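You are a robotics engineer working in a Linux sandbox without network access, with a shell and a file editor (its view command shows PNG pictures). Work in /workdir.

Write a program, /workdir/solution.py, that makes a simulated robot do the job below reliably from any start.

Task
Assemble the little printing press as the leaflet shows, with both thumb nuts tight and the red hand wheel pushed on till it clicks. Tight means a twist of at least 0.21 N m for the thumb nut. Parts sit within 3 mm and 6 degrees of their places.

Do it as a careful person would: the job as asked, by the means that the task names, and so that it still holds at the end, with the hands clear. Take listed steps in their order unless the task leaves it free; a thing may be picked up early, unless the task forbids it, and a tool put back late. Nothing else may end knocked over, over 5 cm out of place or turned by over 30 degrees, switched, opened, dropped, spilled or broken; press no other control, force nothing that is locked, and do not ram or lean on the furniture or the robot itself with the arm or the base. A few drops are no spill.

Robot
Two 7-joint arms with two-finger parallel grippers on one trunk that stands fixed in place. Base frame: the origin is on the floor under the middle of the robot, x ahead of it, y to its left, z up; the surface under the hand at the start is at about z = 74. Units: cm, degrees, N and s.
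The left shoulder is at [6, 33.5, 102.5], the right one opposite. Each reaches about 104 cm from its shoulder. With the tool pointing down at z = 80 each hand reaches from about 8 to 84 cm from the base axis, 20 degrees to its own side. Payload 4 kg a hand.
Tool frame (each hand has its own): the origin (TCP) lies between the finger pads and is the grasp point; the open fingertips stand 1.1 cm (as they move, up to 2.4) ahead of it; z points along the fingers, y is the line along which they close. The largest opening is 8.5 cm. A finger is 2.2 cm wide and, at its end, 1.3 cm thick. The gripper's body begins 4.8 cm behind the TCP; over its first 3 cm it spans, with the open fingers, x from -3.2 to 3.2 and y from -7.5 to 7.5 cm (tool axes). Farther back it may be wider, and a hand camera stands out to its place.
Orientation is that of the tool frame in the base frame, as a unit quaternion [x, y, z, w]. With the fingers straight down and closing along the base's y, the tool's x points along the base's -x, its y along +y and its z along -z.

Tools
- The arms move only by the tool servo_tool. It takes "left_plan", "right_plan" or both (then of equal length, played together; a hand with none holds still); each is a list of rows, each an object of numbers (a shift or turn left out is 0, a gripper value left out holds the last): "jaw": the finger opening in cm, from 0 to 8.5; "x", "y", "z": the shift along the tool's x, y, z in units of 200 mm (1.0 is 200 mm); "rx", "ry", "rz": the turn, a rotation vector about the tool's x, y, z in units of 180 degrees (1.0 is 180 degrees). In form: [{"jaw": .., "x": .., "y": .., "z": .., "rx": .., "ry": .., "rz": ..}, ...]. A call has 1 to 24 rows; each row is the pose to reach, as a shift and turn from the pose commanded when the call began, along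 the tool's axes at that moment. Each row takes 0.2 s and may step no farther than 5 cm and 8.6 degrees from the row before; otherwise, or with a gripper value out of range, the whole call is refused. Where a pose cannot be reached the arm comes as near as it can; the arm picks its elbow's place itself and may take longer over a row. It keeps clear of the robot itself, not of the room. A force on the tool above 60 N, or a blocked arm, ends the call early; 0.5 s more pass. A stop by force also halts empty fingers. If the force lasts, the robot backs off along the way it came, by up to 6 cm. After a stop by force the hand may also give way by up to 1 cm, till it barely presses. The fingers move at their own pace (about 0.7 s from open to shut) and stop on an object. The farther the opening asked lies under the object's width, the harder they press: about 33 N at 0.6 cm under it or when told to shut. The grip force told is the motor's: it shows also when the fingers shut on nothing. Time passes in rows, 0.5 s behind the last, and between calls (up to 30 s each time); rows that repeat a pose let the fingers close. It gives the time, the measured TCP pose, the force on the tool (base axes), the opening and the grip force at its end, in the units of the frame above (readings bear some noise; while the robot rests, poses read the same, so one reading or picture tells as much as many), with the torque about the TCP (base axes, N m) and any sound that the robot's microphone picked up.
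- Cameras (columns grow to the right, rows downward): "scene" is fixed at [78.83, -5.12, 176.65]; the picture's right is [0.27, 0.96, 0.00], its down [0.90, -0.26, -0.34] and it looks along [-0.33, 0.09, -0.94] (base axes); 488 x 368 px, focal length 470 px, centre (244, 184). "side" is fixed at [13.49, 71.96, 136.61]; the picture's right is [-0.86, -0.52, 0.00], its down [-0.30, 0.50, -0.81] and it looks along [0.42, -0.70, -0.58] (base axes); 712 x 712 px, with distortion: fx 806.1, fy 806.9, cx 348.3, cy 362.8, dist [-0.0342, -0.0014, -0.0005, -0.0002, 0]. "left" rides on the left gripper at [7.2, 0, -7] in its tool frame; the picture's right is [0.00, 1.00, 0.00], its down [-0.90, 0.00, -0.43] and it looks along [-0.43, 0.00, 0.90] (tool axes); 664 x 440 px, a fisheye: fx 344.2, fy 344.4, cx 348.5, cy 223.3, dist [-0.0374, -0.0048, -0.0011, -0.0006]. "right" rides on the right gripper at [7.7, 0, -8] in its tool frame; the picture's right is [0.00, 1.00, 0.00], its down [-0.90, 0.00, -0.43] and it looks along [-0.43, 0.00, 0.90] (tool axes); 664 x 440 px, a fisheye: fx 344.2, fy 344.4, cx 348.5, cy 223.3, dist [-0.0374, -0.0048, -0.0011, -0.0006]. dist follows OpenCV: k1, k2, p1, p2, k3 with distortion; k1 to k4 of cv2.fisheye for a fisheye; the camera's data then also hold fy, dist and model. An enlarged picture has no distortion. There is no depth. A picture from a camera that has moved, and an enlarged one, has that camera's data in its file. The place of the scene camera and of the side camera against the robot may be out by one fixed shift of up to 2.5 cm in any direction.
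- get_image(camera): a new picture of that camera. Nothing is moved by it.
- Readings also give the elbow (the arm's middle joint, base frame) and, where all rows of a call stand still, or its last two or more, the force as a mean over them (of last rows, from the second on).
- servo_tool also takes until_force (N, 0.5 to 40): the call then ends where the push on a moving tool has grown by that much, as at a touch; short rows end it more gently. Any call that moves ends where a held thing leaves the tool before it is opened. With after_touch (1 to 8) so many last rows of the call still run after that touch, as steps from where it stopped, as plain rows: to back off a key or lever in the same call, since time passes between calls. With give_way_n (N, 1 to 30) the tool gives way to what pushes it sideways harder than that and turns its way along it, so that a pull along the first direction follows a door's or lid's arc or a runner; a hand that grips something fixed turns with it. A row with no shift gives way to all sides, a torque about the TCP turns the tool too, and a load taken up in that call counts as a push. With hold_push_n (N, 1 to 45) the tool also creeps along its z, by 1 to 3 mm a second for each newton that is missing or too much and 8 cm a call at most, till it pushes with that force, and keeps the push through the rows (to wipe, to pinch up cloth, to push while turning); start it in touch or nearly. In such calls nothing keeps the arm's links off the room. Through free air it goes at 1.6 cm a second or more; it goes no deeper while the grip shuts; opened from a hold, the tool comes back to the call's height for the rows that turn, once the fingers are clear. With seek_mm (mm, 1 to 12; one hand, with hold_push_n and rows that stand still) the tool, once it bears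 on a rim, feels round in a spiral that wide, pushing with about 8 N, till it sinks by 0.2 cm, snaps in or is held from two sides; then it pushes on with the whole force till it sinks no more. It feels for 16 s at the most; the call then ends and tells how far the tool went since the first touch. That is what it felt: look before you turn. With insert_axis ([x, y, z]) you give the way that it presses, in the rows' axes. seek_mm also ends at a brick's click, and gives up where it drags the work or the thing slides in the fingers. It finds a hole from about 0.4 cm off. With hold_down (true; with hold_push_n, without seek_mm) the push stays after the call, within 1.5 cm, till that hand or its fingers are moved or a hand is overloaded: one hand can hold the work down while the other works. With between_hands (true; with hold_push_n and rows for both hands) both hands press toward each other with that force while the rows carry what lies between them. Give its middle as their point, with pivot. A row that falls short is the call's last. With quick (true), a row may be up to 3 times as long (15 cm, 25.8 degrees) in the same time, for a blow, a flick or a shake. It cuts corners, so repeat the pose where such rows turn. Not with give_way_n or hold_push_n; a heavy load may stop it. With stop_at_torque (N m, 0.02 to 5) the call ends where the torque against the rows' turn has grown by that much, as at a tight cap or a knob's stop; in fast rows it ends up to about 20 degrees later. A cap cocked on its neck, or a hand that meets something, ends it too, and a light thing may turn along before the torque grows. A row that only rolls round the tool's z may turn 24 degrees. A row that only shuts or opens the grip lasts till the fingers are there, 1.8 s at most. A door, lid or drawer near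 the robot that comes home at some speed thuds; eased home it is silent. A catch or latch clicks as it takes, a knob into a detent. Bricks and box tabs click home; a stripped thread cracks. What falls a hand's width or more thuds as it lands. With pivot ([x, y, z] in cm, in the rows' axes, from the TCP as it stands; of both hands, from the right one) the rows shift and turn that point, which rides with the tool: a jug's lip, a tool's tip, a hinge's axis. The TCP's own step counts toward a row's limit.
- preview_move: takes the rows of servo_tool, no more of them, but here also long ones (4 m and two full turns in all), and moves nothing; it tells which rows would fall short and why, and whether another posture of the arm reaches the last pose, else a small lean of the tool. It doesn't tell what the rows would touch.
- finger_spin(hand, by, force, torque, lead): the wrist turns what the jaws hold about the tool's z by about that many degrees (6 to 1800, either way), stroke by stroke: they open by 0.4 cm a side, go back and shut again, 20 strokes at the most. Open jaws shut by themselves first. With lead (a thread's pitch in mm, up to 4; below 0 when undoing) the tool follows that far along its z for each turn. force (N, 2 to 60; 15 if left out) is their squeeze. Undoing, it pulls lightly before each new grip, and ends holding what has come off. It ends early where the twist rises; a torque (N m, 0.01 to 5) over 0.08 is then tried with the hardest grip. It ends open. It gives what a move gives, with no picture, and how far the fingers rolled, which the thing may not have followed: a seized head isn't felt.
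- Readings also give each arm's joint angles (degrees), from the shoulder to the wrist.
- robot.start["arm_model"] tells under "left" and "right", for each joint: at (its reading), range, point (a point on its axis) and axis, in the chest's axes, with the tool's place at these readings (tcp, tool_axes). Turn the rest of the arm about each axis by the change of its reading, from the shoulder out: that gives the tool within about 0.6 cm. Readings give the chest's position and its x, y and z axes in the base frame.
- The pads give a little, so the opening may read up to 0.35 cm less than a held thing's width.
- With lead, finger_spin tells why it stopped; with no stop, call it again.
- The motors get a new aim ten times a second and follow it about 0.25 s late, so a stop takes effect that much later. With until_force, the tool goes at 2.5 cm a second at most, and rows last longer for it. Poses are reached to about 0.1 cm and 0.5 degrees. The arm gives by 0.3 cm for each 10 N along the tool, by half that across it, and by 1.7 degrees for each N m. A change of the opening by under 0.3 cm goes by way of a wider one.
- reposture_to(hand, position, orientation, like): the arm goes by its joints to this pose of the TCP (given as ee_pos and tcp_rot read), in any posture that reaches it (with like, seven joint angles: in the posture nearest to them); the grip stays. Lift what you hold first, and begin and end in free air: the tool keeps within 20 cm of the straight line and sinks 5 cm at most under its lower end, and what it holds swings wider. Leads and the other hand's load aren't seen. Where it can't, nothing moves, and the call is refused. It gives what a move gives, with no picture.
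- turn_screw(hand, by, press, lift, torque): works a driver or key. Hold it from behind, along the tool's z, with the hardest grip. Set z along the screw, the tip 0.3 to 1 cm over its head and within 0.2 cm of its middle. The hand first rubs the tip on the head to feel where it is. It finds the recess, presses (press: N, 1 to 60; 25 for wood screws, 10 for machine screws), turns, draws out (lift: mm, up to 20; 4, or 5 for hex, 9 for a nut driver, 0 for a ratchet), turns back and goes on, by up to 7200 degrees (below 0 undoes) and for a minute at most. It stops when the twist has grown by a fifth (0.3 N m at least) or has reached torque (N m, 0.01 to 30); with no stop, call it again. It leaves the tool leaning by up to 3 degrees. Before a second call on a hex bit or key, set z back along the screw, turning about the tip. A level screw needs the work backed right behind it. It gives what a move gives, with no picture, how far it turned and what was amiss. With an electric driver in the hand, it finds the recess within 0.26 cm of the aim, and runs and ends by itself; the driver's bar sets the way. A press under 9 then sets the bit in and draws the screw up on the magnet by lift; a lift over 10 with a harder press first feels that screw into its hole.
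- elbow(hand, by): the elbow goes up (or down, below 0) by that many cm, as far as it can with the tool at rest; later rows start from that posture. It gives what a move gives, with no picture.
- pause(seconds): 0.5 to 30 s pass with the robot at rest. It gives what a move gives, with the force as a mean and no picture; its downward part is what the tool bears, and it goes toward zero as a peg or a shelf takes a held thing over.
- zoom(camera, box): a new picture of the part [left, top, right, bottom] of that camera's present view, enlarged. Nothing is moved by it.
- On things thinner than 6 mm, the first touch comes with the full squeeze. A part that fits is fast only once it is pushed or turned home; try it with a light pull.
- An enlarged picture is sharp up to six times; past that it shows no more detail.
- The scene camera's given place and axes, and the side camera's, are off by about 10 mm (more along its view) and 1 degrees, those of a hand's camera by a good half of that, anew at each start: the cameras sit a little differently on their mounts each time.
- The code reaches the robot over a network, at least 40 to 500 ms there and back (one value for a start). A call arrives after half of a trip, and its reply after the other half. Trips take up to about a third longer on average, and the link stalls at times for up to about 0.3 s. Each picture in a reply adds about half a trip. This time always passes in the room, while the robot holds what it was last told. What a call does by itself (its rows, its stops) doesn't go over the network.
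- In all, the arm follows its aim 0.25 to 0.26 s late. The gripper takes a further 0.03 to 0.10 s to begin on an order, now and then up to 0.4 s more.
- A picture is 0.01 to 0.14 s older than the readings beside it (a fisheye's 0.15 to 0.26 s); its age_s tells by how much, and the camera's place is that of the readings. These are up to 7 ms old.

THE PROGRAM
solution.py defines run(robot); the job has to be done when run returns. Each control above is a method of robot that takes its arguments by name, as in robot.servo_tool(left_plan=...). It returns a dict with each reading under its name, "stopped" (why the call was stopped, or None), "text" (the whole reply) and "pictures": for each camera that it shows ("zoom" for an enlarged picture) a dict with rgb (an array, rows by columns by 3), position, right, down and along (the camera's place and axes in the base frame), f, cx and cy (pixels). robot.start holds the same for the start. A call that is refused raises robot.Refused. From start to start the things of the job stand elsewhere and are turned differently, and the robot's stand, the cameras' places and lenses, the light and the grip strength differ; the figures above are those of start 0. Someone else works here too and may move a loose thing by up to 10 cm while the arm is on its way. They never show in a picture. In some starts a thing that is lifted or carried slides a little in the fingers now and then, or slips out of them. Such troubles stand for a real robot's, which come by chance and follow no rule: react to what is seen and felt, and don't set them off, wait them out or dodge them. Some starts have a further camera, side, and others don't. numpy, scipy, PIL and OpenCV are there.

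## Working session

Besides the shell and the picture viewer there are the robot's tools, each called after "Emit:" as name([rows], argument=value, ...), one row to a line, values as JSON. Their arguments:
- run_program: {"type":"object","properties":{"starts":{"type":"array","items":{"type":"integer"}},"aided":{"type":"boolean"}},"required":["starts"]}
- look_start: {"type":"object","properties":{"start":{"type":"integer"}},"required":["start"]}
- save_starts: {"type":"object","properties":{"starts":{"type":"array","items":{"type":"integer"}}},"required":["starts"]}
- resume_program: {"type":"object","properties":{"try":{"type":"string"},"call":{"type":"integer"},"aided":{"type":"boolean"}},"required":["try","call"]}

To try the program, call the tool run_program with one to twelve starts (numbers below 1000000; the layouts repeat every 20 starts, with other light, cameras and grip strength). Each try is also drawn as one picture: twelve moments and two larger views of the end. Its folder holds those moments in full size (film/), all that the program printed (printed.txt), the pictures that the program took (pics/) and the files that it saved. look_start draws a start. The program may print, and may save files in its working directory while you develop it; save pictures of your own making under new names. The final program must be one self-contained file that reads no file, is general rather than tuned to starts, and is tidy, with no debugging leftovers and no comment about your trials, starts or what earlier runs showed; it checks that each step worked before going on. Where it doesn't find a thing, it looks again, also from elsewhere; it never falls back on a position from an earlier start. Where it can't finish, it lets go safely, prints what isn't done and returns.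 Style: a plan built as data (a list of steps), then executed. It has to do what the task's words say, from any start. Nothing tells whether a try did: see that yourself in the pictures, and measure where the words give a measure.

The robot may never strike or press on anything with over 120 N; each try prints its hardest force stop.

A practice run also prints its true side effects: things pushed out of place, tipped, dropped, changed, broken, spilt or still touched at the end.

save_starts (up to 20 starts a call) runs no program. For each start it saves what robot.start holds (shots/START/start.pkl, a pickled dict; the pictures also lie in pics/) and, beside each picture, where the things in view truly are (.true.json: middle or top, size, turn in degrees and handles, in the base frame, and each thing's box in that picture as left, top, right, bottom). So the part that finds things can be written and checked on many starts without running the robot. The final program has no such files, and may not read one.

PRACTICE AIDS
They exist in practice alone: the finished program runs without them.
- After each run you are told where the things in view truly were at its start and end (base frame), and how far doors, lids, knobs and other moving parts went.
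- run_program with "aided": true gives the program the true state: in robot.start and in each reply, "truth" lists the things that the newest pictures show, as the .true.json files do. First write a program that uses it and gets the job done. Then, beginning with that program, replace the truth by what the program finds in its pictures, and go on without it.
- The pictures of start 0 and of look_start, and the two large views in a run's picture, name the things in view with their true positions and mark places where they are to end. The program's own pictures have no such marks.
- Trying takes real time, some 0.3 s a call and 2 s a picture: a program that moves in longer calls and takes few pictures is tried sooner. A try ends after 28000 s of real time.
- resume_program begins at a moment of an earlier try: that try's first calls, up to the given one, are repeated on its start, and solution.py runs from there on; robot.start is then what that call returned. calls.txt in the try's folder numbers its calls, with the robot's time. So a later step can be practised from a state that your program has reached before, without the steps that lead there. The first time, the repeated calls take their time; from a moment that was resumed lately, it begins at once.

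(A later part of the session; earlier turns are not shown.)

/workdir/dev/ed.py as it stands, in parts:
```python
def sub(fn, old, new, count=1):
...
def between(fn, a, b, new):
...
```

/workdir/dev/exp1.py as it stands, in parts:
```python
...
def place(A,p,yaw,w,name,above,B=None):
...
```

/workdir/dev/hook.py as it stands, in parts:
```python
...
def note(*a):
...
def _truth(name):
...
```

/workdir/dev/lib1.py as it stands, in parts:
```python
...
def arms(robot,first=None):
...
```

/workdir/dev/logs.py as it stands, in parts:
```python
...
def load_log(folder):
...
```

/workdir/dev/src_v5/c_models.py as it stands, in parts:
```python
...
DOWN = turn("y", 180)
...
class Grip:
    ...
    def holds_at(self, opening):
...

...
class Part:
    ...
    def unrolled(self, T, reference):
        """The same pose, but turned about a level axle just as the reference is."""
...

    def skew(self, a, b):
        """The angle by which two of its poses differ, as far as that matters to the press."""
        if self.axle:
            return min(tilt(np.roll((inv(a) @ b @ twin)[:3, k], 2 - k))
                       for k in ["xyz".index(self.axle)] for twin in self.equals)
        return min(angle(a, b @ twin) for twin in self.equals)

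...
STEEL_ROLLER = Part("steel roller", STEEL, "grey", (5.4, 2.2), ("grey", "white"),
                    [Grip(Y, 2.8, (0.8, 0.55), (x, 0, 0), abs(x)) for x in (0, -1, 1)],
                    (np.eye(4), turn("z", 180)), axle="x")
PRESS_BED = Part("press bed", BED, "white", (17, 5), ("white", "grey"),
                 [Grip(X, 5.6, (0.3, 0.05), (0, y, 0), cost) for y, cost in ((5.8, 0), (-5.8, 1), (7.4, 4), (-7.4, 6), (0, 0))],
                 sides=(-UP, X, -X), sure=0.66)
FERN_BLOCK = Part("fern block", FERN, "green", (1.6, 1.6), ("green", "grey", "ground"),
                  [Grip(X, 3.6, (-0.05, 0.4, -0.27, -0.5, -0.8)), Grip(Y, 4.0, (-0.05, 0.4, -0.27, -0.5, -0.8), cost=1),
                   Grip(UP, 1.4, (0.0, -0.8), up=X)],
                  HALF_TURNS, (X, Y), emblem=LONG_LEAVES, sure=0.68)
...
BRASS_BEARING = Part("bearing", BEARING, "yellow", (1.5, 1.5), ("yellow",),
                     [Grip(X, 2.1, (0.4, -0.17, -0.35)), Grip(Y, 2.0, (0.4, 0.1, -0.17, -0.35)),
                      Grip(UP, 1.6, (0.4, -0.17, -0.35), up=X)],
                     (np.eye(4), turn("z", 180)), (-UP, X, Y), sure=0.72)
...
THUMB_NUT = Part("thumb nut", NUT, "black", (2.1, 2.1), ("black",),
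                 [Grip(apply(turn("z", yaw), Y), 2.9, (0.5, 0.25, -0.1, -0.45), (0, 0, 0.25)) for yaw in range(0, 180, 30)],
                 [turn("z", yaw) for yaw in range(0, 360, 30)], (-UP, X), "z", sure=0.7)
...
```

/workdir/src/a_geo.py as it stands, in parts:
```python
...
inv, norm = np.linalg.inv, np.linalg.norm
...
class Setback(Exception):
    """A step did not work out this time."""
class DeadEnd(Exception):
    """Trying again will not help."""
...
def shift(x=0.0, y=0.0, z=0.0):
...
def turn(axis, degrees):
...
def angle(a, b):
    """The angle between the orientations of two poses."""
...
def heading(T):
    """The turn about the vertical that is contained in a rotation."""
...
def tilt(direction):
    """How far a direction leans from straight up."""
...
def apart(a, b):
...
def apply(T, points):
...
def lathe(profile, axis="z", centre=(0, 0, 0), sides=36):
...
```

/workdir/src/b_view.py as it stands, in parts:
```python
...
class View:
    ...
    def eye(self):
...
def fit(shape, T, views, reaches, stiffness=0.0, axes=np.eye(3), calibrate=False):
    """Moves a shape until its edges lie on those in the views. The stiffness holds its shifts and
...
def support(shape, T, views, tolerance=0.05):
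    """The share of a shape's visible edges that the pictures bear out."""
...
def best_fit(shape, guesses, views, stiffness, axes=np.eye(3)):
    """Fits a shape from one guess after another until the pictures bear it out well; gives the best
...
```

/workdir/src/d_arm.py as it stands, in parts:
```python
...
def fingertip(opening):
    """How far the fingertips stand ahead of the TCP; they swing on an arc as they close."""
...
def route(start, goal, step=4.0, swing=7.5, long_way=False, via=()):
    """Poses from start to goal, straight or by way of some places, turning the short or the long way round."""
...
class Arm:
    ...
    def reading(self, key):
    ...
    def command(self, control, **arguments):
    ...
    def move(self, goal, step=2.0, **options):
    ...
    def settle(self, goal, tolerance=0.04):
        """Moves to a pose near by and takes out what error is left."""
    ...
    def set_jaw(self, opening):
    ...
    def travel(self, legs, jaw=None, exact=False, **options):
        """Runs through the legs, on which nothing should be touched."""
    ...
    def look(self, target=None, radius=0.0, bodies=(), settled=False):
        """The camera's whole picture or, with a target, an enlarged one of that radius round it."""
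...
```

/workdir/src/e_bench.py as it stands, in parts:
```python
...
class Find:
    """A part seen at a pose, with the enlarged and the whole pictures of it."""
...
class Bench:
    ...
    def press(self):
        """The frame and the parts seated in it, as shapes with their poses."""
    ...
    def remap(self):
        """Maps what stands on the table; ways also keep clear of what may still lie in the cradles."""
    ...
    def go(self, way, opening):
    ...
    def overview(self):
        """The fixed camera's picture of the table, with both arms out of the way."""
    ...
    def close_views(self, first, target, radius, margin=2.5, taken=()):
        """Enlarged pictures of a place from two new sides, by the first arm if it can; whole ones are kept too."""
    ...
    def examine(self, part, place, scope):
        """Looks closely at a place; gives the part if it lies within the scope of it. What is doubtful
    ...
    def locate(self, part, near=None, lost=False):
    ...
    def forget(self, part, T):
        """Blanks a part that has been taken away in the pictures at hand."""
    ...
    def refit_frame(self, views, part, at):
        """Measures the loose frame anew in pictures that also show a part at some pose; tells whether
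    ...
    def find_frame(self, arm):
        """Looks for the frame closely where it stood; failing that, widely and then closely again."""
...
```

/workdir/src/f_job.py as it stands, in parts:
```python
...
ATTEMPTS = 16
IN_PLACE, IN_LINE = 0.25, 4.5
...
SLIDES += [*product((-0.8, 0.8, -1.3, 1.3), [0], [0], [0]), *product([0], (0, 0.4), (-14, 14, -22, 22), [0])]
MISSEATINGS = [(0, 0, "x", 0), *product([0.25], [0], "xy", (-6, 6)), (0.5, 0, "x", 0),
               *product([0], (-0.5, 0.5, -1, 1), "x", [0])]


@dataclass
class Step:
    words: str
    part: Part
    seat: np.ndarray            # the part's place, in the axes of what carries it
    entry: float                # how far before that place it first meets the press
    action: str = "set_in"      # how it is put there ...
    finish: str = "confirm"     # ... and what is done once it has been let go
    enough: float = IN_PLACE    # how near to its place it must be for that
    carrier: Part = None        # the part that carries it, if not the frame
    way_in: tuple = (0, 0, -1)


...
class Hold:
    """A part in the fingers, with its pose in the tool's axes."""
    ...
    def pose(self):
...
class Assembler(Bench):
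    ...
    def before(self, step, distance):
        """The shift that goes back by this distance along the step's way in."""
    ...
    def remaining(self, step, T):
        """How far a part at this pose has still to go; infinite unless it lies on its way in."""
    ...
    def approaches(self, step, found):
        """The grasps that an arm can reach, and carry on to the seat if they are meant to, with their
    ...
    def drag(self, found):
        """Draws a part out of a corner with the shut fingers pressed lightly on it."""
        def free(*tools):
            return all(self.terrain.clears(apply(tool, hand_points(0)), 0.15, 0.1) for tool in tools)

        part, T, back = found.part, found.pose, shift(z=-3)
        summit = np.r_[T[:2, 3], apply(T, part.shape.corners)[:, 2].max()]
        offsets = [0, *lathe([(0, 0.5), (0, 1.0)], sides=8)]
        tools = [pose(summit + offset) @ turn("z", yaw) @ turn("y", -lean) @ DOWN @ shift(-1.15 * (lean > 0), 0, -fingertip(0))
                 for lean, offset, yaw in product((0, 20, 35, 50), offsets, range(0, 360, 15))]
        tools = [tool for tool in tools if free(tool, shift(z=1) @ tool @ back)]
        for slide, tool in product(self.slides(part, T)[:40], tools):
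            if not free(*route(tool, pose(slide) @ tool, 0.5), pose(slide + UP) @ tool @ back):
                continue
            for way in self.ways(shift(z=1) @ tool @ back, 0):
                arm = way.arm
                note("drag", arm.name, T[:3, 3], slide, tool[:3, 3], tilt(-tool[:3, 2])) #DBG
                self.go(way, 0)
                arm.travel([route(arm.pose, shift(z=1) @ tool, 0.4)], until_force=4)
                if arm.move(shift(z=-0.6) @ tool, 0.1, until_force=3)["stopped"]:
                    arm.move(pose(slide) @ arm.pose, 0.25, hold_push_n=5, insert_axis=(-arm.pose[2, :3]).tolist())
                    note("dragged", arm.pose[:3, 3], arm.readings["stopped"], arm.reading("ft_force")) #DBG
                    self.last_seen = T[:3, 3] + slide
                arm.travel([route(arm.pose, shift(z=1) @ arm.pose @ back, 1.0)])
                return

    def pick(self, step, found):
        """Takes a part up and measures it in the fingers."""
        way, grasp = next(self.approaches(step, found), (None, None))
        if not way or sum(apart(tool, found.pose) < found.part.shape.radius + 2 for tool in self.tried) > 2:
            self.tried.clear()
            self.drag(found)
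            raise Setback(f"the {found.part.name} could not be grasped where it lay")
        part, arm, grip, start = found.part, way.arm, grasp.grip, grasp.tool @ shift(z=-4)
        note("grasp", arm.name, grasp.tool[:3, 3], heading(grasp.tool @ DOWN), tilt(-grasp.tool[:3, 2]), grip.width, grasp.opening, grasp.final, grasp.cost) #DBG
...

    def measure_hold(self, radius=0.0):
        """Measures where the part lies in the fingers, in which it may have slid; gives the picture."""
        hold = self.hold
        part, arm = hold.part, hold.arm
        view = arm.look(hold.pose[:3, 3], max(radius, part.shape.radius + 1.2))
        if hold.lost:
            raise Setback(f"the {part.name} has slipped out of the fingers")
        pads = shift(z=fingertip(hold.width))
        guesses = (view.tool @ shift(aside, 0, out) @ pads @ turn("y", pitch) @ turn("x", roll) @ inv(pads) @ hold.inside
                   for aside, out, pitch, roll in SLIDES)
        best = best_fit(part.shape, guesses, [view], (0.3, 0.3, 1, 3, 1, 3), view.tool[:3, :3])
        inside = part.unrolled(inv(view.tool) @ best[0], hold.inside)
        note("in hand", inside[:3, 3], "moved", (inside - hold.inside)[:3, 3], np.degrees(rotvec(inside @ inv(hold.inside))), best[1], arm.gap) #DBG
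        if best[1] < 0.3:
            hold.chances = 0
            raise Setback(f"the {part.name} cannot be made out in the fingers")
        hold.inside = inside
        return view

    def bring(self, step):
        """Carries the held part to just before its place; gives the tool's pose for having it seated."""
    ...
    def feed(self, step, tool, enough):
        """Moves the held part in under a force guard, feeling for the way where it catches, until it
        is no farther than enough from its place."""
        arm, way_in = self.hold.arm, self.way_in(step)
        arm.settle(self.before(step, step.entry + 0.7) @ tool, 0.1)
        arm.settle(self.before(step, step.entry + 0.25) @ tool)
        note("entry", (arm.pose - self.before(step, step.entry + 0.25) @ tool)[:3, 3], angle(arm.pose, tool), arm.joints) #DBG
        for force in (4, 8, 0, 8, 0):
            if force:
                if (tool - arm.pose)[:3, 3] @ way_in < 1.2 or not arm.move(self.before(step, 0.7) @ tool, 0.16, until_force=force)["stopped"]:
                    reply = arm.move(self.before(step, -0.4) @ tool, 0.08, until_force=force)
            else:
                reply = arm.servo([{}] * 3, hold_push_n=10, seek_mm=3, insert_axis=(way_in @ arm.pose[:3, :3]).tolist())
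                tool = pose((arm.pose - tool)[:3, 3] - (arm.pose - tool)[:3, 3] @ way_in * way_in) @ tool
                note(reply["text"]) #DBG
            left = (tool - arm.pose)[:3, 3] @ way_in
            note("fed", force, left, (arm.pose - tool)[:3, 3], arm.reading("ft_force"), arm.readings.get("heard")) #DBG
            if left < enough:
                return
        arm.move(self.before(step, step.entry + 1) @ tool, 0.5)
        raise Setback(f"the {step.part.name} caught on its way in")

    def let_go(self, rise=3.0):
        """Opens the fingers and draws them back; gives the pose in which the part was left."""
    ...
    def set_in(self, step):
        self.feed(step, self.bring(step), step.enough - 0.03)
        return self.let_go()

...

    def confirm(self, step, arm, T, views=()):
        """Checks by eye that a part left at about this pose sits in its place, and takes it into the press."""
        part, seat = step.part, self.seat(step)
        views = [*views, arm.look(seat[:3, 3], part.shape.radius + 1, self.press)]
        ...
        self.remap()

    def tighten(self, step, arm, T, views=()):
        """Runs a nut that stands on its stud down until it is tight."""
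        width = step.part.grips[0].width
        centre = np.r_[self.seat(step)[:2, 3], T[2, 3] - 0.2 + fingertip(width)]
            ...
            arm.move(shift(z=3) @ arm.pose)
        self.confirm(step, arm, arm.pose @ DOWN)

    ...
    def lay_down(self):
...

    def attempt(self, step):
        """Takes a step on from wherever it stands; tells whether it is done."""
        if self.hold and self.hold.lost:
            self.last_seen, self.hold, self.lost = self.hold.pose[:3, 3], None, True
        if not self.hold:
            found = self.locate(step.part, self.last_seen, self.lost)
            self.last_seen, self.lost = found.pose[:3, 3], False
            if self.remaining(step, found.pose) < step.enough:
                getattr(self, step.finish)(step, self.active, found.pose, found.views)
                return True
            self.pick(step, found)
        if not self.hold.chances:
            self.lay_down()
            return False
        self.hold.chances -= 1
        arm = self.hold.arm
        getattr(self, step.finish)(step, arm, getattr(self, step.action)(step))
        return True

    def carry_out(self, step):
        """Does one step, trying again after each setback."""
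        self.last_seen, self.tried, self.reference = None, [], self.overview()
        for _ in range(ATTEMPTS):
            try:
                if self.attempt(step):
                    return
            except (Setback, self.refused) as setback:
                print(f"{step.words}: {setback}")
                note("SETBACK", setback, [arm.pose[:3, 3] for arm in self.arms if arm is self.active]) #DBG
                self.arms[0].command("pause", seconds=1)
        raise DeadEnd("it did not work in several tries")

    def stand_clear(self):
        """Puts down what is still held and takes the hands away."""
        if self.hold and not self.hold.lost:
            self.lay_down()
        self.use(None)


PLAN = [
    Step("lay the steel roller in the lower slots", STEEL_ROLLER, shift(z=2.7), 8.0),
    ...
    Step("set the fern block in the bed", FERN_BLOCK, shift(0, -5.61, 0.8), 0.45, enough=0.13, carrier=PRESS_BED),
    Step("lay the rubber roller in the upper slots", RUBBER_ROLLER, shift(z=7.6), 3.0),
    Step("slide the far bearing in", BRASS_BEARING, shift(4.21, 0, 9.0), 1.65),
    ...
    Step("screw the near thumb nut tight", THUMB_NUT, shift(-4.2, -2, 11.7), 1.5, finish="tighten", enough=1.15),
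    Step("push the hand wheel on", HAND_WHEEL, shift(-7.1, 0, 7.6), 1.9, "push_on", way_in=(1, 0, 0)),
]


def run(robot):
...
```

```bash
cd /workdir; cat > /tmp/e3.py <<'EOF'
exec(open('/workdir/dev/ed.py').read())
sub('f_job.py','''               *product([0], (-0.5, 0.5, -1, 1), "x", [0])]''','''               *product([0], sorted(np.r_[-3:0:0.5, 0.5:3.1:0.5], key=abs), "x", [0])]''')
sub('f_job.py','''    action: str = "set_in"      # how it is put there ...
    finish: str = "confirm"     # ... and what is done once it has been let go
    enough: float = IN_PLACE    # how near to its place it must be for that
''','''    action: str = "set_in"      # how it is put there, unless it is there already ...
    finish: str = "confirm"     # ... and what is done once it has been let go
    enough: float = IN_PLACE    # how near to its place it must be for that
    nicety: float = np.inf      # how far off it may lie before it is straightened
''')
sub('f_job.py','''        offsets = [0, *lathe([(0, 0.5), (0, 1.0)], sides=8)]
        tools = [pose(summit + offset) @ turn("z", yaw) @ turn("y", -lean) @ DOWN @ shift(-1.15 * (lean > 0), 0, -fingertip(0))
                 for lean, offset, yaw in product((0, 20, 35, 50), offsets, range(0, 360, 15))]
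''','''        touches = [(offset, 0) for offset in (0, *lathe([(0, 0.5), (0, 0.9)], sides=8))] + [(0, 20), (0, 35), (0, 50)]
        tools = [pose(summit + offset) @ turn("z", yaw) @ turn("y", -lean) @ DOWN @ shift(-1.15 * (lean > 0), 0, -fingertip(0))
                 for (offset, lean), yaw in product(touches, range(0, 360, 15))]
''')
between('f_job.py','    def pick(self','    def measure_hold','''    def take(self, found, way, grasp):
        """Looks at a part once more from just before the grasp, and shuts the fingers on it."""
        part, arm, grip, start = found.part, way.arm, grasp.grip, grasp.tool @ shift(z=-4)
        note("grasp", arm.name, grasp.tool[:3, 3], heading(grasp.tool @ DOWN), tilt(-grasp.tool[:3, 2]), grip.width, grasp.opening, grasp.final, grasp.cost) #DBG
        self.tried.append(grasp.tool)
        self.go(way, grasp.opening)
        arm.settle(start, 0.12)
        view = arm.look(found.pose[:3, 3], part.shape.radius + 1, self.press)
        T = part.unrolled(fit(part.shape, found.pose, found.views + [view], (0.15, 0.08, 0.06)), found.pose)
        note("again", (T - found.pose)[:3, 3], support(part.shape, T, [view])) #DBG
        if support(part.shape, T, [view], 0.08) < 0.35:
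            self.lost = True
            self.forget(part, found.pose)
            self.recent.append(arm.look(settled=True))
            raise Setback(f"the {part.name} has moved")
        tool = T @ inv(found.pose) @ grasp.tool
        try:
            arm.travel([route(arm.pose, tool @ shift(z=-1.2), 0.5)], until_force=5)
            arm.travel([route(arm.pose, tool, 0.25)], until_force=5)
            arm.set_jaw(0)
            note("shut", (inv(tool) @ arm.pose)[:3, 3], arm.gap, arm.reading("ft_force")) #DBG
            if not grip.holds_at(arm.gap):
                raise Setback(f"the fingers did not close on the {part.name}")
        except Setback:
            arm.set_jaw(grasp.opening)
            arm.move(start)
            raise
        inside = inv(arm.pose) @ T
        inside = shift(y=-apply(inside, grip.centre)[1]) @ inside
        self.hold = Hold(part, arm, grip.width if grasp.final else arm.gap, inside, 2 if grasp.final else 0)

    def pick(self, step, found):
        """Takes a part up and measures it in the fingers."""
        part = found.part
        way, grasp = next(self.approaches(step, found), (None, None))
        if not way or sum(apart(tool, found.pose) < part.shape.radius + 2 for tool in self.tried) > 2:
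            self.tried.clear()
            self.drag(found)
            raise Setback(f"the {part.name} could not be grasped where it lay")
        self.take(found, way, grasp)
        away = self.before(step, 3) if self.remaining(step, found.pose) < step.entry else shift(z=3)
        if way.arm.move(away @ way.arm.pose, 0.5, until_force=12)["stopped"] and not self.hold.lost:
            self.let_go()
            raise Setback(f"the {part.name} does not come away")
        if grasp.final:
            self.tried.pop()
        self.forget(part, found.pose)
        self.measure_hold()

''')
sub('f_job.py','''        is no farther than enough from its place."""''','''        is no farther than enough from its place; gives the tool's pose on the way in at that depth."""''')
sub('f_job.py','''            if left < enough:
                return
''','''            if left < enough:
                return self.before(step, left) @ tool
''')
sub('f_job.py','''        self.feed(step, self.bring(step), step.enough - 0.03)
        return self.let_go()''','''        tool = self.feed(step, self.bring(step), step.enough - 0.03)
        self.hold.arm.settle(self.before(step, 0.05) @ tool, 0.06)
        note("centred", (self.hold.arm.pose - tool)[:3, 3], self.hold.arm.reading("ft_force")) #DBG
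        return self.let_go()''')
between('f_job.py','    def confirm(self','    def tighten','''    def inspect(self, step, T):
        """Measures from two sides a part that was left at about this pose; gives it if it is in or near its place."""
        part, seat = step.part, self.seat(step)
        views = self.close_views(self.active, seat[:3, 3], part.shape.radius, max(1.5, 7 - part.shape.radius))
        if not views:
            return None
        guess = pose(seat[:3, 3], T[:3, :3]) if part.axle == "z" else part.nearest(seat, T)
        guesses = (self.before(step, short) @ guess @ shift(y=aside) @ turn(axis, lean)
                   for short, aside, axis, lean in MISSEATINGS)
        T, score = best_fit(part.shape, guesses, views, (1, 1, 5, 4, 4, 1))
        self.refit_frame(views, part, T)
        note("confirm", part.name, (T - self.seat(step))[:3, 3], part.skew(T, self.seat(step)), score) #DBG
        return Find(part, part.unrolled(T, guess), views, list(self.recent)) if score > 0.35 else None

    def straighten(self, step, found):
        """Shifts a part that lies just beside its place into it, hardly lifting it."""
        way, grasp = next((pair for pair in self.approaches(step, found) if pair[1].final), (None, None))
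        if not way:
            return
        self.take(found, way, grasp)
        arm, tool = way.arm, self.seat(step) @ inv(self.hold.inside)
        try:
            for goal in (self.before(step, 0.25) @ arm.pose, self.before(step, 0.3) @ tool, tool):
                arm.move(goal, 0.1, until_force=6)
            if apart(arm.pose, tool) < 0.2:
                arm.settle(self.before(step, 0.05) @ tool)
            note("straightened", (arm.pose - tool)[:3, 3], arm.reading("ft_force")) #DBG
        finally:
            self.let_go()

    def confirm(self, step, T):
        """Checks by eye that a part left at about this pose sits in its place, and takes it into the press."""
        found = self.inspect(step, T)
        for _ in range(2):
            if found and apart(found.pose, self.seat(step)) > step.nicety:
                self.straighten(step, found)
                found = self.inspect(step, T)
        if not found or self.remaining(step, found.pose) > IN_PLACE:
            self.find_frame(self.active)
            raise Setback(f"the {step.part.name} does not sit in its place")
        seat = step.part.nearest(self.seat(step), found.pose)
        seat[:2, 3] = found.pose[:2, 3]
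        self.seated.append((step.part, inv(self.frame) @ seat))
        self.remap()

''')
sub('c_models.py','''    def skew(self, a, b):''','''    def nearest(self, seat, T):
        """Of the ways in which it can sit at a place, the one nearest to a pose."""
        return min((seat @ twin for twin in self.equals), key=lambda twin: angle(twin, T))

    def skew(self, a, b):''')
sub('f_job.py','''    def tighten(self, step, arm, T, views=()):
        """Runs a nut that stands on its stud down until it is tight."""
        width = step.part.grips[0].width''','''    def tighten(self, step, T):
        """Runs a nut that stands on its stud down until it is tight."""
        arm, width = self.active, step.part.grips[0].width''')
sub('f_job.py','self.confirm(step, arm, arm.pose @ DOWN)','self.confirm(step, arm.pose @ DOWN)')
between('f_job.py','    def attempt(self','    def stand_clear','''    def attempt(self, step):
        """Takes a step on from wherever it stands; tells whether it is done."""
        finish = getattr(self, step.finish)
        if not step.action:
            finish(step, self.seat(step))
            return True
        if self.hold and self.hold.lost:
            self.last_seen, self.hold, self.lost = self.hold.pose[:3, 3], None, True
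        if not self.hold:
            found = self.locate(step.part, self.last_seen, self.lost)
            self.last_seen, self.lost = found.pose[:3, 3], False
            if self.remaining(step, found.pose) < step.enough:
                finish(step, found.pose)
                return True
            self.pick(step, found)
        if not self.hold.chances:
            self.lay_down()
            return False
        self.hold.chances -= 1
        finish(step, getattr(self, step.action)(step))
        return True

    def carry_out(self, step):
        """Does one step, trying again after each setback."""
        self.last_seen, self.tried, self.reference = None, [], self.overview()
        if not step.action:
            self.seated = [(part, T) for part, T in self.seated if part is not step.part]
            self.remap()
        for _ in range(ATTEMPTS):
            try:
                if self.attempt(step):
                    return
            except (Setback, self.refused) as setback:
                print(f"{step.words}: {setback}")
                note("SETBACK", setback, [arm.pose[:3, 3] for arm in self.arms if arm is self.active]) #DBG
                self.arms[0].command("pause", seconds=1)
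        raise DeadEnd("it did not work in several tries")

''')
between('f_job.py','PLAN = [','    Step("lay the rubber','''BED_STEP = Step("lay the bed on the steel roller", PRESS_BED, shift(z=4.7), 0.4, nicety=0.11)
FERN_STEP = Step("set the fern block in the bed", FERN_BLOCK, shift(0, -5.61, 0.8), 0.45, enough=0.13, carrier=PRESS_BED)
PLAN = [
    Step("lay the steel roller in the lower slots", STEEL_ROLLER, shift(z=2.7), 8.0),
    BED_STEP,
    FERN_STEP,
''')
sub('f_job.py','''way_in=(1, 0, 0)),
]''','''way_in=(1, 0, 0)),
    replace(BED_STEP, words="see that the bed has stayed in its place", action=None, nicety=0.2),
    replace(FERN_STEP, words="see that the fern block has stayed in the bed", action=None, nicety=0.23),
]''')
EOF
python /tmp/e3.py; python -m pyflakes --version 2>/dev/null; grep -n "confirm\|finish" src/f_job.py | cut -c1-140
```

```text
22:    finish: str = "confirm"     # ... and what is done once it has been let go
339:        note("confirm", part.name, (T - self.seat(step))[:3, 3], part.skew(T, self.seat(step)), score) #DBG
358:    def confirm(self, step, T):
398:        self.confirm(step, arm.pose @ DOWN)
461:        finish = getattr(self, step.finish)
463:            finish(step, self.seat(step))
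471:                finish(step, found.pose)
478:        finish(step, getattr(self, step.action)(step))
514:    Step("screw the far thumb nut tight", THUMB_NUT, shift(4.2, 2, 11.7), 1.5, finish="tighten", enough=1.15),
515:    Step("screw the near thumb nut tight", THUMB_NUT, shift(-4.2, -2, 11.7), 1.5, finish="tighten", enough=1.15),
```

```bash
cd /workdir; cat > /tmp/e4.py <<'EOF'
exec(open('/workdir/dev/ed.py').read())
sub('f_job.py','''        self.take(found, way, grasp)
        arm, tool = way.arm''','''        self.take(found, way, grasp)
        self.tried.pop()
        arm, tool = way.arm''')
EOF
python /tmp/e4.py; tail -3 runs/017_start211/calls.txt; cat > /tmp/res.py <<'EOF'
RESUME=('/workdir/runs/017_start211', 10, 11, None)
def scenario(B):
    def truth():
        LOG.get_image(camera='scene'); _truth('bed'); _truth('fern'); _truth('frame')
    keep = list(B.seated)
    B.seated = [p for p in keep if p[0] is not PRESS_BED]; B.remap()
    found = B.inspect(BED_STEP, B.seat(BED_STEP)); truth()
    B.straighten(replace(BED_STEP, seat=shift(0, -1.3, 4.7)), found); truth()
    B.seated = keep; B.remap()
    for s in PLAN[10:]:
        note('STEP', s.words); B.carry_out(s); truth()
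    keep = list(B.seated)
    B.seated = [p for p in keep if p[0] is not FERN_BLOCK]; B.remap()
    found = B.inspect(FERN_STEP, B.seat(FERN_STEP))
    B.take(found, *next(B.approaches(FERN_STEP, found)))
    arm = B.hold.arm
    arm.move(shift(z=0.7) @ arm.pose, 0.2); arm.move(shift(0.45, 0.2, 0) @ arm.pose, 0.2); arm.move(shift(z=-0.3) @ arm.pose, 0.1, until_force=3); B.let_go(); truth()
    B.seated = keep; B.remap()
    for s in PLAN[11:]:
        note('STEP', s.words); B.carry_out(s); truth()
    B.stand_clear()
EOF
cat dev/resume.py >> /tmp/res.py; CAP=6000 dev/build.sh /tmp/res.py
```

```text
528 1265.1 s servo_tool
529 1269.9 s reposture_to
530 1270.1 s get_image
```

Emit:
resume_program(try="017_start211", call=529, aided=true)

```text
start 211: the program ran to its end; ended at 1493 s after 144 calls; force stops 0; side effects: none; picture: runs/018_start211/film.png
truly, at the start (base frame, cm): steel roller middle [43.2, 22.0, 76.6], turned -90.0 degrees; rubber roller middle [42.0, -12.0, 76.8], turned -90.0 degrees; press bed middle [60.2, 29.0, 75.1], turned -90.0 degrees; fern printing block middle [49.1, 31.1, 75.3], turned 142.0 degrees; brass bearing middle [51.3, 39.3, 75.4], turned -3.0 degrees; brass bearing middle [52.7, -7.3, 75.4], turned -46.0 degrees; top plate middle [50.4, -21.6, 75.1], turned 147.0 degrees; thumb nut middle [56.8, 15.1, 75.4], turned -89.0 degrees; thumb nut middle [47.7, -34.9, 74.9], turned 99.0 degrees; red hand wheel middle [39.6, -19.9, 77.9], turned -90.0 degrees; hand press frame middle [45.2, 5.0, 80.8], turned -90.0 degrees; beige project board middle [49.2, 5.0, 75.4], turned -90.0 degrees; printing press leaflet middle [76.2, 5.0, 87.3], turned -90.0 degrees
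truly, at the end (base frame, cm): steel roller middle [45.2, 5.0, 77.3], turned -90.0 degrees; rubber roller middle [44.1, 5.0, 82.2], turned -90.0 degrees; press bed middle [45.1, 4.9, 79.3], turned -90.0 degrees; fern printing block middle [45.1, -0.7, 80.1], turned -89.0 degrees; brass bearing middle [41.0, 5.0, 83.6], turned -90.0 degrees; brass bearing middle [49.4, 5.0, 83.6], turned -90.0 degrees; top plate middle [45.1, 5.1, 84.9], turned 90.0 degrees; thumb nut middle [41.0, 3.0, 86.3], turned -94.0 degrees; thumb nut middle [49.4, 7.0, 86.3], turned 53.0 degrees; red hand wheel middle [38.1, 4.3, 76.7], turned -114.0 degrees
calls 143 real 305 cpu 32
peak MB 403
```

```bash
cd /workdir; grep -v "parked\|grasps" runs/018_start211/notes.txt | cut -c1-200
```

```text
#13 1268s refit [0.01 -0.01 -0] -0.07 0.82
#13 1268s confirm press bed [-0.05 0.06 -0.02] 0.63 0.81
#14 1268s    truth press bed [45.1 5.1 79.3] -90 0
#14 1268s    truth fern printing block [45.1 -0.5 80.3] -90 9
#14 1268s    truth hand press frame [45.2 5 80.8] -90 0
#14 1268s grasp left [45.15 -2.33 81.19] -89.73 0.52 5.6 7 True 7.04
#18 1276s again [-0 0.01 -0.03] 0.8
#21 1282s shut [0.06 0.06 -0.02] 5.58 [-1.1 0.2 0.2]
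#28 1292s straightened [-0.03 -0.03 0.12] [0.8 -0.4 -1.7]
#31 1295s    truth press bed [45.1 3.7 79.3] -90 0
#31 1295s    truth fern printing block [45.1 -1.8 80.1] -90 0
#31 1295s    truth hand press frame [45.2 5 80.8] -90 0
#31 1295s STEP see that the bed has stayed in its place
#45 1323s refit [0 0 0] 0.08 0.8
#45 1323s confirm press bed [-0.04 -1.3 -0] 0.37 0.76
#45 1323s grasp left [45.09 -3.68 81.23] -90.3 0.23 5.6 7 True 7.02
#49 1334s again [-0 -0.01 -0] 0.58
#52 1340s shut [-0.04 0.01 -0.05] 5.61 [0.2 0.3 0.6]
#59 1351s straightened [-0.09 0.04 0.08] [-0.1 -0.5 -1.5]
#69 1361s refit [-0.01 0.03 -0] -0.06 0.84
#69 1361s confirm press bed [-0.08 -0.05 -0.02] 0.21 0.87
#70 1361s    truth press bed [45.1 5 79.3] -90 0
#70 1361s    truth fern printing block [45.1 -0.6 80.1] -90 0
#70 1361s    truth hand press frame [45.2 5 80.8] -90 0
#70 1361s STEP see that the fern block has stayed in the bed
#83 1388s refit [0.01 -0.02 0] 0.05 0.76
#83 1388s confirm fern block [0.01 -0.02 -0.01] 1.35 0.8
#84 1388s    truth press bed [45.1 5 79.3] -90 0
#84 1388s    truth fern printing block [45.1 -0.6 80.1] -90 0
#84 1388s    truth hand press frame [45.2 5 80.8] -90 0
#92 1397s refit [-0.01 0 0] 0.01 0.76
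#92 1397s confirm fern block [0.02 -0.01 -0.01] 1.05 0.84
#92 1397s grasp left [45.14 -0.69 82.44] -89.61 0.97 3.6 5 True 0.08
#96 1404s again [0 0.03 -0.04] 0.91
#99 1410s shut [0.03 -0.05 0.02] 3.61 [-0.3 -0.4 0.4]
#105 1417s    truth press bed [45.1 5.1 79.3] -90 0
#105 1417s    truth fern printing block [45.6 -0.5 80.4] -88 9
#105 1417s    truth hand press frame [45.2 5 80.8] -90 0
#105 1417s STEP see that the fern block has stayed in the bed
#119 1445s refit [0.01 0.01 -0] -0.07 0.72
#119 1445s confirm fern block [0.19 0.05 0.26] 6.3 0.51
#119 1445s grasp left [45.37 -0.8 82.7] -87.39 5.7 3.6 5 True 0.47
#123 1455s again [0.11 0 -0] 0.44
#126 1462s shut [0.02 -0.04 -0.09] 3.69 [-0.5 0.3 2]
#129 1467s straightened [0.04 -0.15 0.35] [0.5 0.3 1.3]
#140 1477s refit [-0 0 -0] -0.03 0.76
#140 1477s confirm fern block [-0.02 -0.09 -0.01] 1.75 0.79
#141 1477s    truth press bed [45.1 4.9 79.3] -90 0
#141 1477s    truth fern printing block [45.1 -0.7 80.1] -89 0
#141 1477s    truth hand press frame [45.2 5 80.8] -90 0
#143 1493s VERDICT [45.2 5 80.8] -90 steel 0.00/0/90; rubber 0.10/0/90; bed 0.14/0/0; fern 0.13/1/0; bearing 0.00/0/1; bearing 0.00/0/1; plate 0.15/180/0; nut 0.00/-4/0; nut 0.00/143/0; wheel 5.55/-24
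```

```bash
cd /workdir; cat > /tmp/t5.py <<'EOF'
exec(open('/workdir/dev/logs.py').read())
st,log=load_log('runs/018_start211')
last=None
for n,(name,kw,r) in enumerate(log,1):
    for t in r.get('truth') or []:
        if 'wheel' in t['name'] and (t['centre'],t['yaw'])!=last: last=(t['centre'],t['yaw']); print(n,name,last)
EOF
python /tmp/t5.py; ls runs/018_start211; head -5 runs/018_start211/calls.txt; grep -n "push\|fed" runs/017_start211/notes.txt | tail -4 | cut -c1-200
```

```text
1 pause ([38.2, 4.3, 76.7], -114.0)
130 servo_tool ([38.1, 4.3, 76.7], -114.0)
calls.txt
film
film.png
log.pkl
notes.txt
pics
printed.txt
solution.py
1 1.1 s servo_tool
2 8.7 s reposture_to
3 9.8 s servo_tool
4 16.5 s reposture_to
5 19.8 s servo_tool
177:#406 713s fed 4 0.76 [0.07 -0.01 0.76] [-2.2 -2.4 1.6] None
194:#465 984s fed 4 0.73 [-0.02 0.03 0.73] [0.7 -1.5 1.2] None
200:#485 1194s STEP push the hand wheel on
211:#523 1257s fed 4 -0.02 [0.02 0.02 -0.05] [1.3 -1.3 -0.8] snap
```

View /workdir/runs/018_start211/film.png

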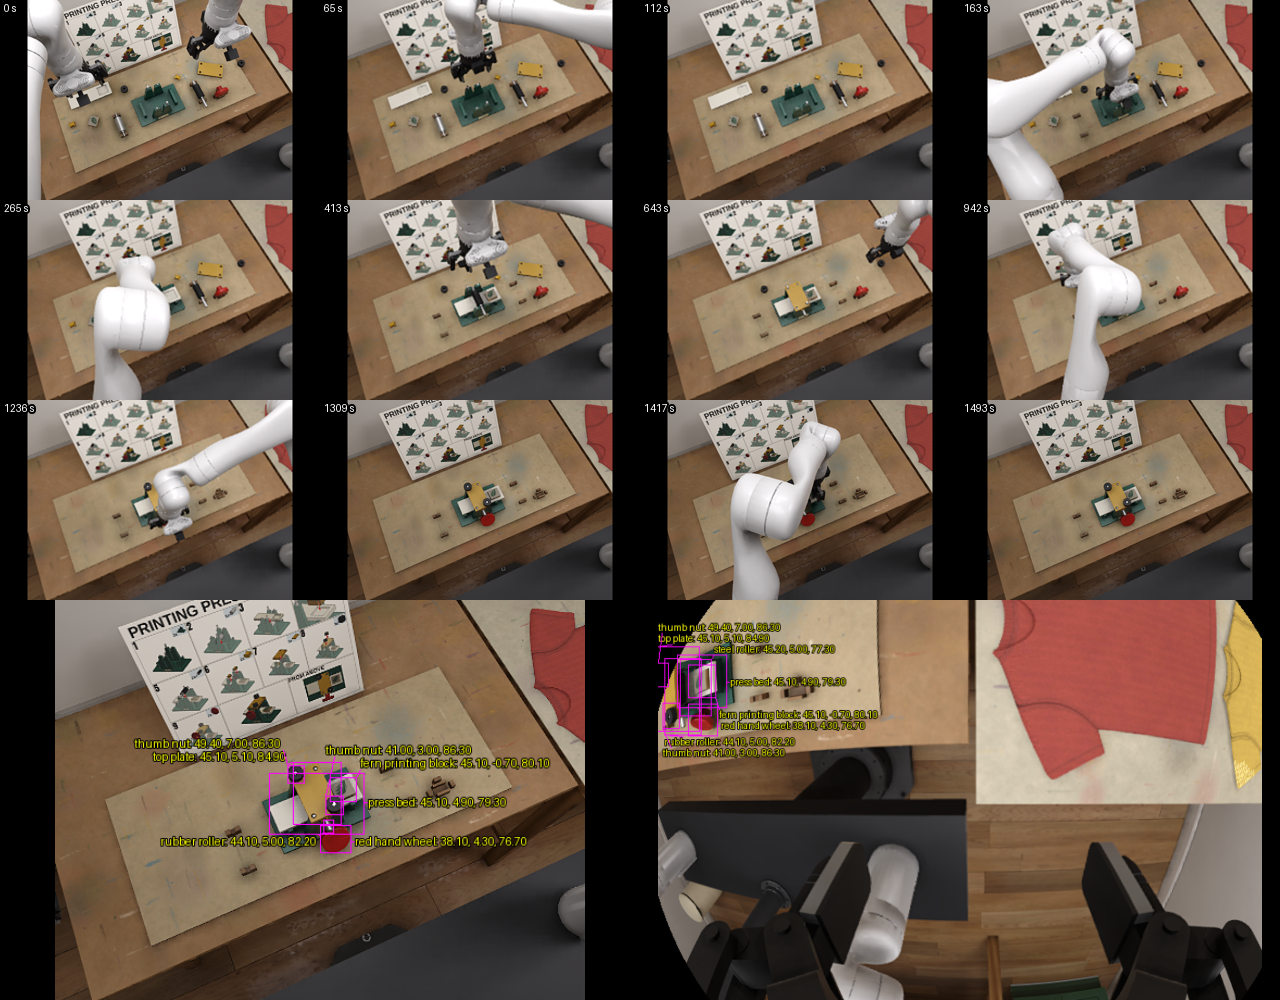

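```bash
cd /workdir; cat > /tmp/e5.py <<'EOF'
exec(open('/workdir/dev/ed.py').read())
between('f_job.py','MISSEATINGS = ','\n\n@dataclass\nclass Step','''MISSEATINGS = [(0, np.eye(4)), (0.5, np.eye(4)),
               *[(0.25, turn(axis, lean)) for axis, lean in product("xy", (-6, 6))],
               *[(0.3, shift(0.4 * x, 0.4 * y) @ turn("y", -9 * x) @ turn("x", 9 * y))
                 for x, y in ((1, 0), (-1, 0), (0, 1), (0, -1))],
               *[(0, shift(y=side * y)) for y, side in product(np.arange(0.5, 3.1, 0.5), (-1, 1))]]
''')
sub('f_job.py','''        guesses = (self.before(step, short) @ guess @ shift(y=aside) @ turn(axis, lean)
                   for short, aside, axis, lean in MISSEATINGS)
''','''        guesses = (self.before(step, short) @ guess @ error for short, error in MISSEATINGS)
''')
sub('f_job.py','''    nicety: float = np.inf      # how far off it may lie before it is straightened''','''    nicety: float = None        # for a part that can be straightened, how far off it may lie before it is''')
sub('f_job.py','''        for _ in range(2):
            if found and apart(found.pose, self.seat(step)) > step.nicety:
                self.straighten(step, found)
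                found = self.inspect(step, T)
''','''        for _ in range(2 if step.nicety else 0):
            if found and max(apart(found.pose, self.seat(step)), self.remaining(step, found.pose)) > step.nicety:
                self.straighten(step, found)
                found = self.inspect(step, T)
''')
EOF
python /tmp/e5.py; grep -n "STEP" runs/017_start211/notes.txt | head -2; cat > /tmp/res.py <<'EOF'
RESUME=('/workdir/runs/017_start211', 0, 0, None)
def scenario(B):
    for part, near in ((BRASS_BEARING, (52.7,-7.3,75.4)), (THUMB_NUT, (56.8,15.1,75.4)), (FERN_BLOCK, (49.1,31.1,75.3))):
        found = B.examine(part, np.array(near), 1.8)
        _truth(part.name.split()[-1] if part is not FERN_BLOCK else 'fern')
        B.slides = lambda part, T: [np.array([2.0, -1.0, 0])]
        B.drag(found)
        LOG.get_image(camera='scene'); LOG.get_image(camera=B.active.name); _truth(part.name.split()[-1] if part is not FERN_BLOCK else 'fern')
    B.stand_clear()
EOF
cat dev/resume.py >> /tmp/res.py; CAP=6000 dev/build.sh /tmp/res.py
```

```text
22:#54 110s STEP lay the steel roller in the lower slots
34:#103 191s STEP lay the bed on the steel roller
```

Emit:
resume_program(try="017_start211", call=54, aided=true)

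```text
start 211: the program ran to its end; ended at 224 s after 64 calls; force stops 0; side effects: none; picture: runs/019_start211/film.png
truly, at the start (base frame, cm): steel roller middle [43.2, 22.0, 76.6], turned -90.0 degrees; rubber roller middle [42.0, -12.0, 76.8], turned -90.0 degrees; press bed middle [60.2, 29.0, 75.1], turned -90.0 degrees; fern printing block middle [49.1, 31.1, 75.3], turned 142.0 degrees; brass bearing middle [51.3, 39.3, 75.4], turned -3.0 degrees; brass bearing middle [52.7, -7.3, 75.4], turned -46.0 degrees; top plate middle [50.4, -21.6, 75.1], turned 147.0 degrees; thumb nut middle [56.8, 15.1, 75.4], turned -89.0 degrees; thumb nut middle [47.7, -34.9, 74.9], turned 99.0 degrees; red hand wheel middle [39.6, -19.9, 77.9], turned -90.0 degrees; hand press frame middle [45.2, 5.0, 80.8], turned -90.0 degrees; beige project board middle [49.2, 5.0, 75.4], turned -90.0 degrees; printing press leaflet middle [76.2, 5.0, 87.3], turned -90.0 degrees
truly, at the end (base frame, cm): steel roller middle [43.2, 22.0, 76.6], turned -90.0 degrees; rubber roller middle [42.0, -12.0, 76.8], turned -90.0 degrees; press bed middle [60.2, 29.0, 75.1], turned -90.0 degrees; fern printing block middle [49.1, 31.1, 75.3], turned 142.0 degrees; brass bearing middle [51.3, 39.3, 75.4], turned -3.0 degrees; brass bearing middle [52.7, -7.3, 75.4], turned -44.0 degrees; top plate middle [50.4, -21.6, 75.1], turned 147.0 degrees; thumb nut middle [56.7, 15.1, 75.4], turned -89.0 degrees; thumb nut middle [47.7, -34.9, 74.9], turned 99.0 degrees; red hand wheel middle [39.6, -19.9, 77.9], turned -90.0 degrees
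calls 63 real 169 cpu 12
peak MB 298
```

```bash
cd /workdir; grep -v "parked\|grasps" runs/019_start211/notes.txt | cut -c1-200
```

```text
#15 130s examined bearing [52.7 -7.3 75.4] [52.66 -7.28 75.36] 44 0.83 0.82 right [12.3 42.8 -30.1 80.8 22.9 63.1 -1.9]
#15 130s    truth brass bearing [51.3 39.3 75.4] -3 0
#15 130s    truth brass bearing [52.7 -7.3 75.4] -46 0
#15 130s drag right [52.66 -7.28 75.36] [2 -1 0] [52.66 -7.28 78.57] 0
#20 147s dragged [54.77 -8.37 78.54] None [0.7 -0.9 3.3]
#23 149s    truth brass bearing [51.3 39.3 75.4] -3 0
#23 149s    truth brass bearing [52.7 -7.3 75.4] -44 0
#34 168s examined thumb nut [56.8 15.1 75.4] [56.81 15.12 75.48] 16.27 3.04 0.8 left [15.9 39.4 -6.2 83.6 4.5 57.6 -23]
#34 168s    truth thumb nut [56.8 15.1 75.4] -89 0
#34 168s    truth thumb nut [47.7 -34.9 74.9] 99 3
#34 168s drag left [56.81 15.12 75.48] [2 -1 0] [56.81 15.12 78.81] 0
#40 186s dragged [58.9 14.11 78.66] None [0.4 1.7 3.6]
#43 188s    truth thumb nut [56.7 15.1 75.4] -89 0
#43 188s    truth thumb nut [47.7 -34.9 74.9] 99 3
#53 197s examined fern block [49.1 31.1 75.3] [49.07 31.14 75.3] -127.82 1.16 0.78 left [-34.1 45.9 -53.2 93 37.6 66.8 150.5]
#53 197s    truth fern printing block [49.1 31.1 75.3] 142 0
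#53 197s drag left [49.07 31.14 75.3] [2 -1 0] [49.07 31.14 78.45] 0
#58 212s dragged [50.92 30.2 78.43] None [-3.8 1 6.1]
#61 213s    truth fern printing block [49.1 31.1 75.3] 142 0
#63 224s VERDICT [45.2 5 80.8] -90 steel 17.13/0/90; rubber 17.95/0/90; bed 28.61/0/0; fern 32.31/232/0; bearing 35.32/87/0; bearing 15.15/46/0; plate 28.84/237/0; nut 15.42/1/0; nut 40.14/189/3; whee
```

```bash
cd /workdir; cat dev/t_right.py; sed -n '/def slides/,/def take/p' src/f_job.py | wc -l
```

```text
# geometric dry run of the righting logic: python dev/t_right.py seed count [part words]
exec(open('/workdir/dev/core.py').read())
import time
st=pickle.load(open('/workdir/shots/0/start.pkl','rb'))
class R:
    Refused=KeyError; start=st
class V:
    blockers=[]
def setarm(a,T,j):
    a.readings[a.name+'_ee_pos']=T[:3,3]; a.readings[a.name+'_tcp_rot']=Rotation.from_matrix(T[:3,:3]).as_quat(); a.readings[a.name+'_joint angles']=j
def command(a,control,**k):
    if control=='reposture_to':
        T=pose(k['position'],Rotation.from_quat(k['orientation']).as_matrix()); j=np.array(k['like'],float)
        j=a.follow(j,route(a.forward(j)[0],T))[1]; setarm(a,T,j)
    return dict(stopped=None)
def play(a,poses,jaw=None,**o):
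    room,j=a.follow(a.joints,poses); setarm(a,poses[-1],j); a.readings['stopped']=None; return dict(stopped='x' if o.get('until_force')==3 else None)
Arm.command,Arm.play,Arm.look=command,play,lambda a,*x,**k:V()
Arm.set_jaw=lambda a,o:a.readings.__setitem__(a.name+'_finger_gap',o or G['w'])
G={}
fit=lambda shape,T,*a,**k:T
support=lambda *a,**k:1.0
Assembler.measure_hold=lambda s,r=0:V()
Assembler.refit_frame=lambda s,v:True
_ap=Assembler.approaches
def ap(s,step,found):
    for w,g in _ap(s,step,found):
        G['w']=g.grip.width; G['log'].append(f"{w.arm.name[0]}{'F' if g.final else 'r' if g.grip not in found.part.grips else 'n'} lean{tilt(-g.tool[:3,2]):.0f} c{g.cost:.0f}"); yield w,g
Assembler.approaches=ap
def settle(part,T,level):
    """falls on to the nearest flat side"""
    ups=[apply(tw,u) for tw in part.twins for u in (UP,*part.sides)]
    def ok(u):
        p=unit(T[2,:3]+np.linspace(0,1,15)[:,None]*(u-T[2,:3])); return u@T[2,:3]>.995 or (u@T[2,:3]>0 and (np.diff(-(part.shape.corners@p.T).min(0))<1e-6).all())
    up=max(ups,key=lambda u:u@T[2,:3]+ok(u)); Rm=aligning(T[:3,:3]@up,UP)[:3,:3]@T[:3,:3]
    return pose([*T[:2,3],level-(part.shape.corners@up).min()],Rm)
rng=np.random.default_rng(int(sys.argv[1]))
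for n in range(int(sys.argv[2])):
    steps=[k for k,s in enumerate(PLAN) if len(sys.argv)<4 or any(w in s.part.name for w in sys.argv[3:])]
    k=rng.choice(steps); step=PLAN[k]; part=step.part
    A=Assembler(R()); A.frame=A.board=shift(rng.uniform(35,50),rng.uniform(-10,15),74.6)@turn('z',rng.uniform(-3,3)); A.leaflet=A.frame@shift(21.4,0,-.6)
    for s in PLAN[:k]: A.seated.append((s.part,inv(A.frame)@A.seat(s)))
    A.remap()
    for a in A.arms: A.park(a)
    while True:
        ups=[UP,*part.sides]+([unit(np.array([-1,0,1.]))] if part is HAND_WHEEL else []); up=ups[rng.integers(len(ups))]
        xy=rng.uniform((-16,-34),(19,34)) if rng.random()<.5 else rng.uniform((-10,-14),(10,14))
        if os.environ.get('PRESS'): xy=rng.uniform((-8,-10),(8,10))
        T=A.frame@shift(*xy)@turn('z',rng.uniform(0,360))@aligning(up,UP)
        pts=apply(T,np.r_[part.shape.points,part.shape.corners]); h=A.terrain.under(pts)
        if np.ptp(h)<.05 and not os.environ.get('PRESS'): T[2,3]+=h.max()-pts[:,2].min(); break
        if os.environ.get('PRESS'):
            level=74.6+rng.choice([0,.7,.7,5.25,5.25,10.85]); T[2,3]+=level-pts[:,2].min(); pts=apply(T,np.r_[part.shape.points,part.shape.corners])
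            solid=lambda p,d:np.any([sh.holds(apply(inv(at),p),d) for sh,at in A.press+[(BOARD,A.board)]],axis=0)
            if not solid(pts,.03).any() and solid(np.array([[*T[:2,3],level-.1]]),0)[0] and A.terrain.under(T[None,:3,3])[0]<level+.2: break
    if os.environ.get('ONLY') and n!=int(os.environ['ONLY']): continue
    t=time.time(); G['log']=[]; rel=(inv(A.frame)@T)[:3,3].round(1); res='LOOP'
    for it in range(8):
        if part.axle=='x': T=part.righted(T,[])
        elif part.emblem is None: T=part.righted(T,[])
        try:
            A.pick(step,Find(part,T,[],[]))
            if A.hold.chances:
                try: A.bring(step); res='ok'; break
                except Setback as e: G['log'].append(str(e))
            T=A.lay_down(); A.last_seen=None; T=settle(part,T,74.6); G['log'].append(f"laid {(inv(A.frame)@T)[:2,3].round()} t{tilt(part.top(T)):.0f}")
        except Setback as e:
            if A.last_seen is not None and 'where it lay' in str(e):
                G['log'].append(f'drag {(A.last_seen-T[:3,3])[:2].round(1)}'); T=pose(A.last_seen,T[:3,:3]); A.last_seen=None
                pts=apply(T,np.r_[part.shape.points,part.shape.corners]); T[2,3]+=min(0,A.terrain.under(T[None,:3,3])[0]-pts[:,2].min()); continue
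            A.last_seen=None; res='FAIL '+str(e); break
    print(n,res,part.name,np.round(up,1),rel,'frame',A.frame[:2,3].round(),'|','; '.join(G['log']),f'{time.time()-t:.0f}s',flush=True)
42
```

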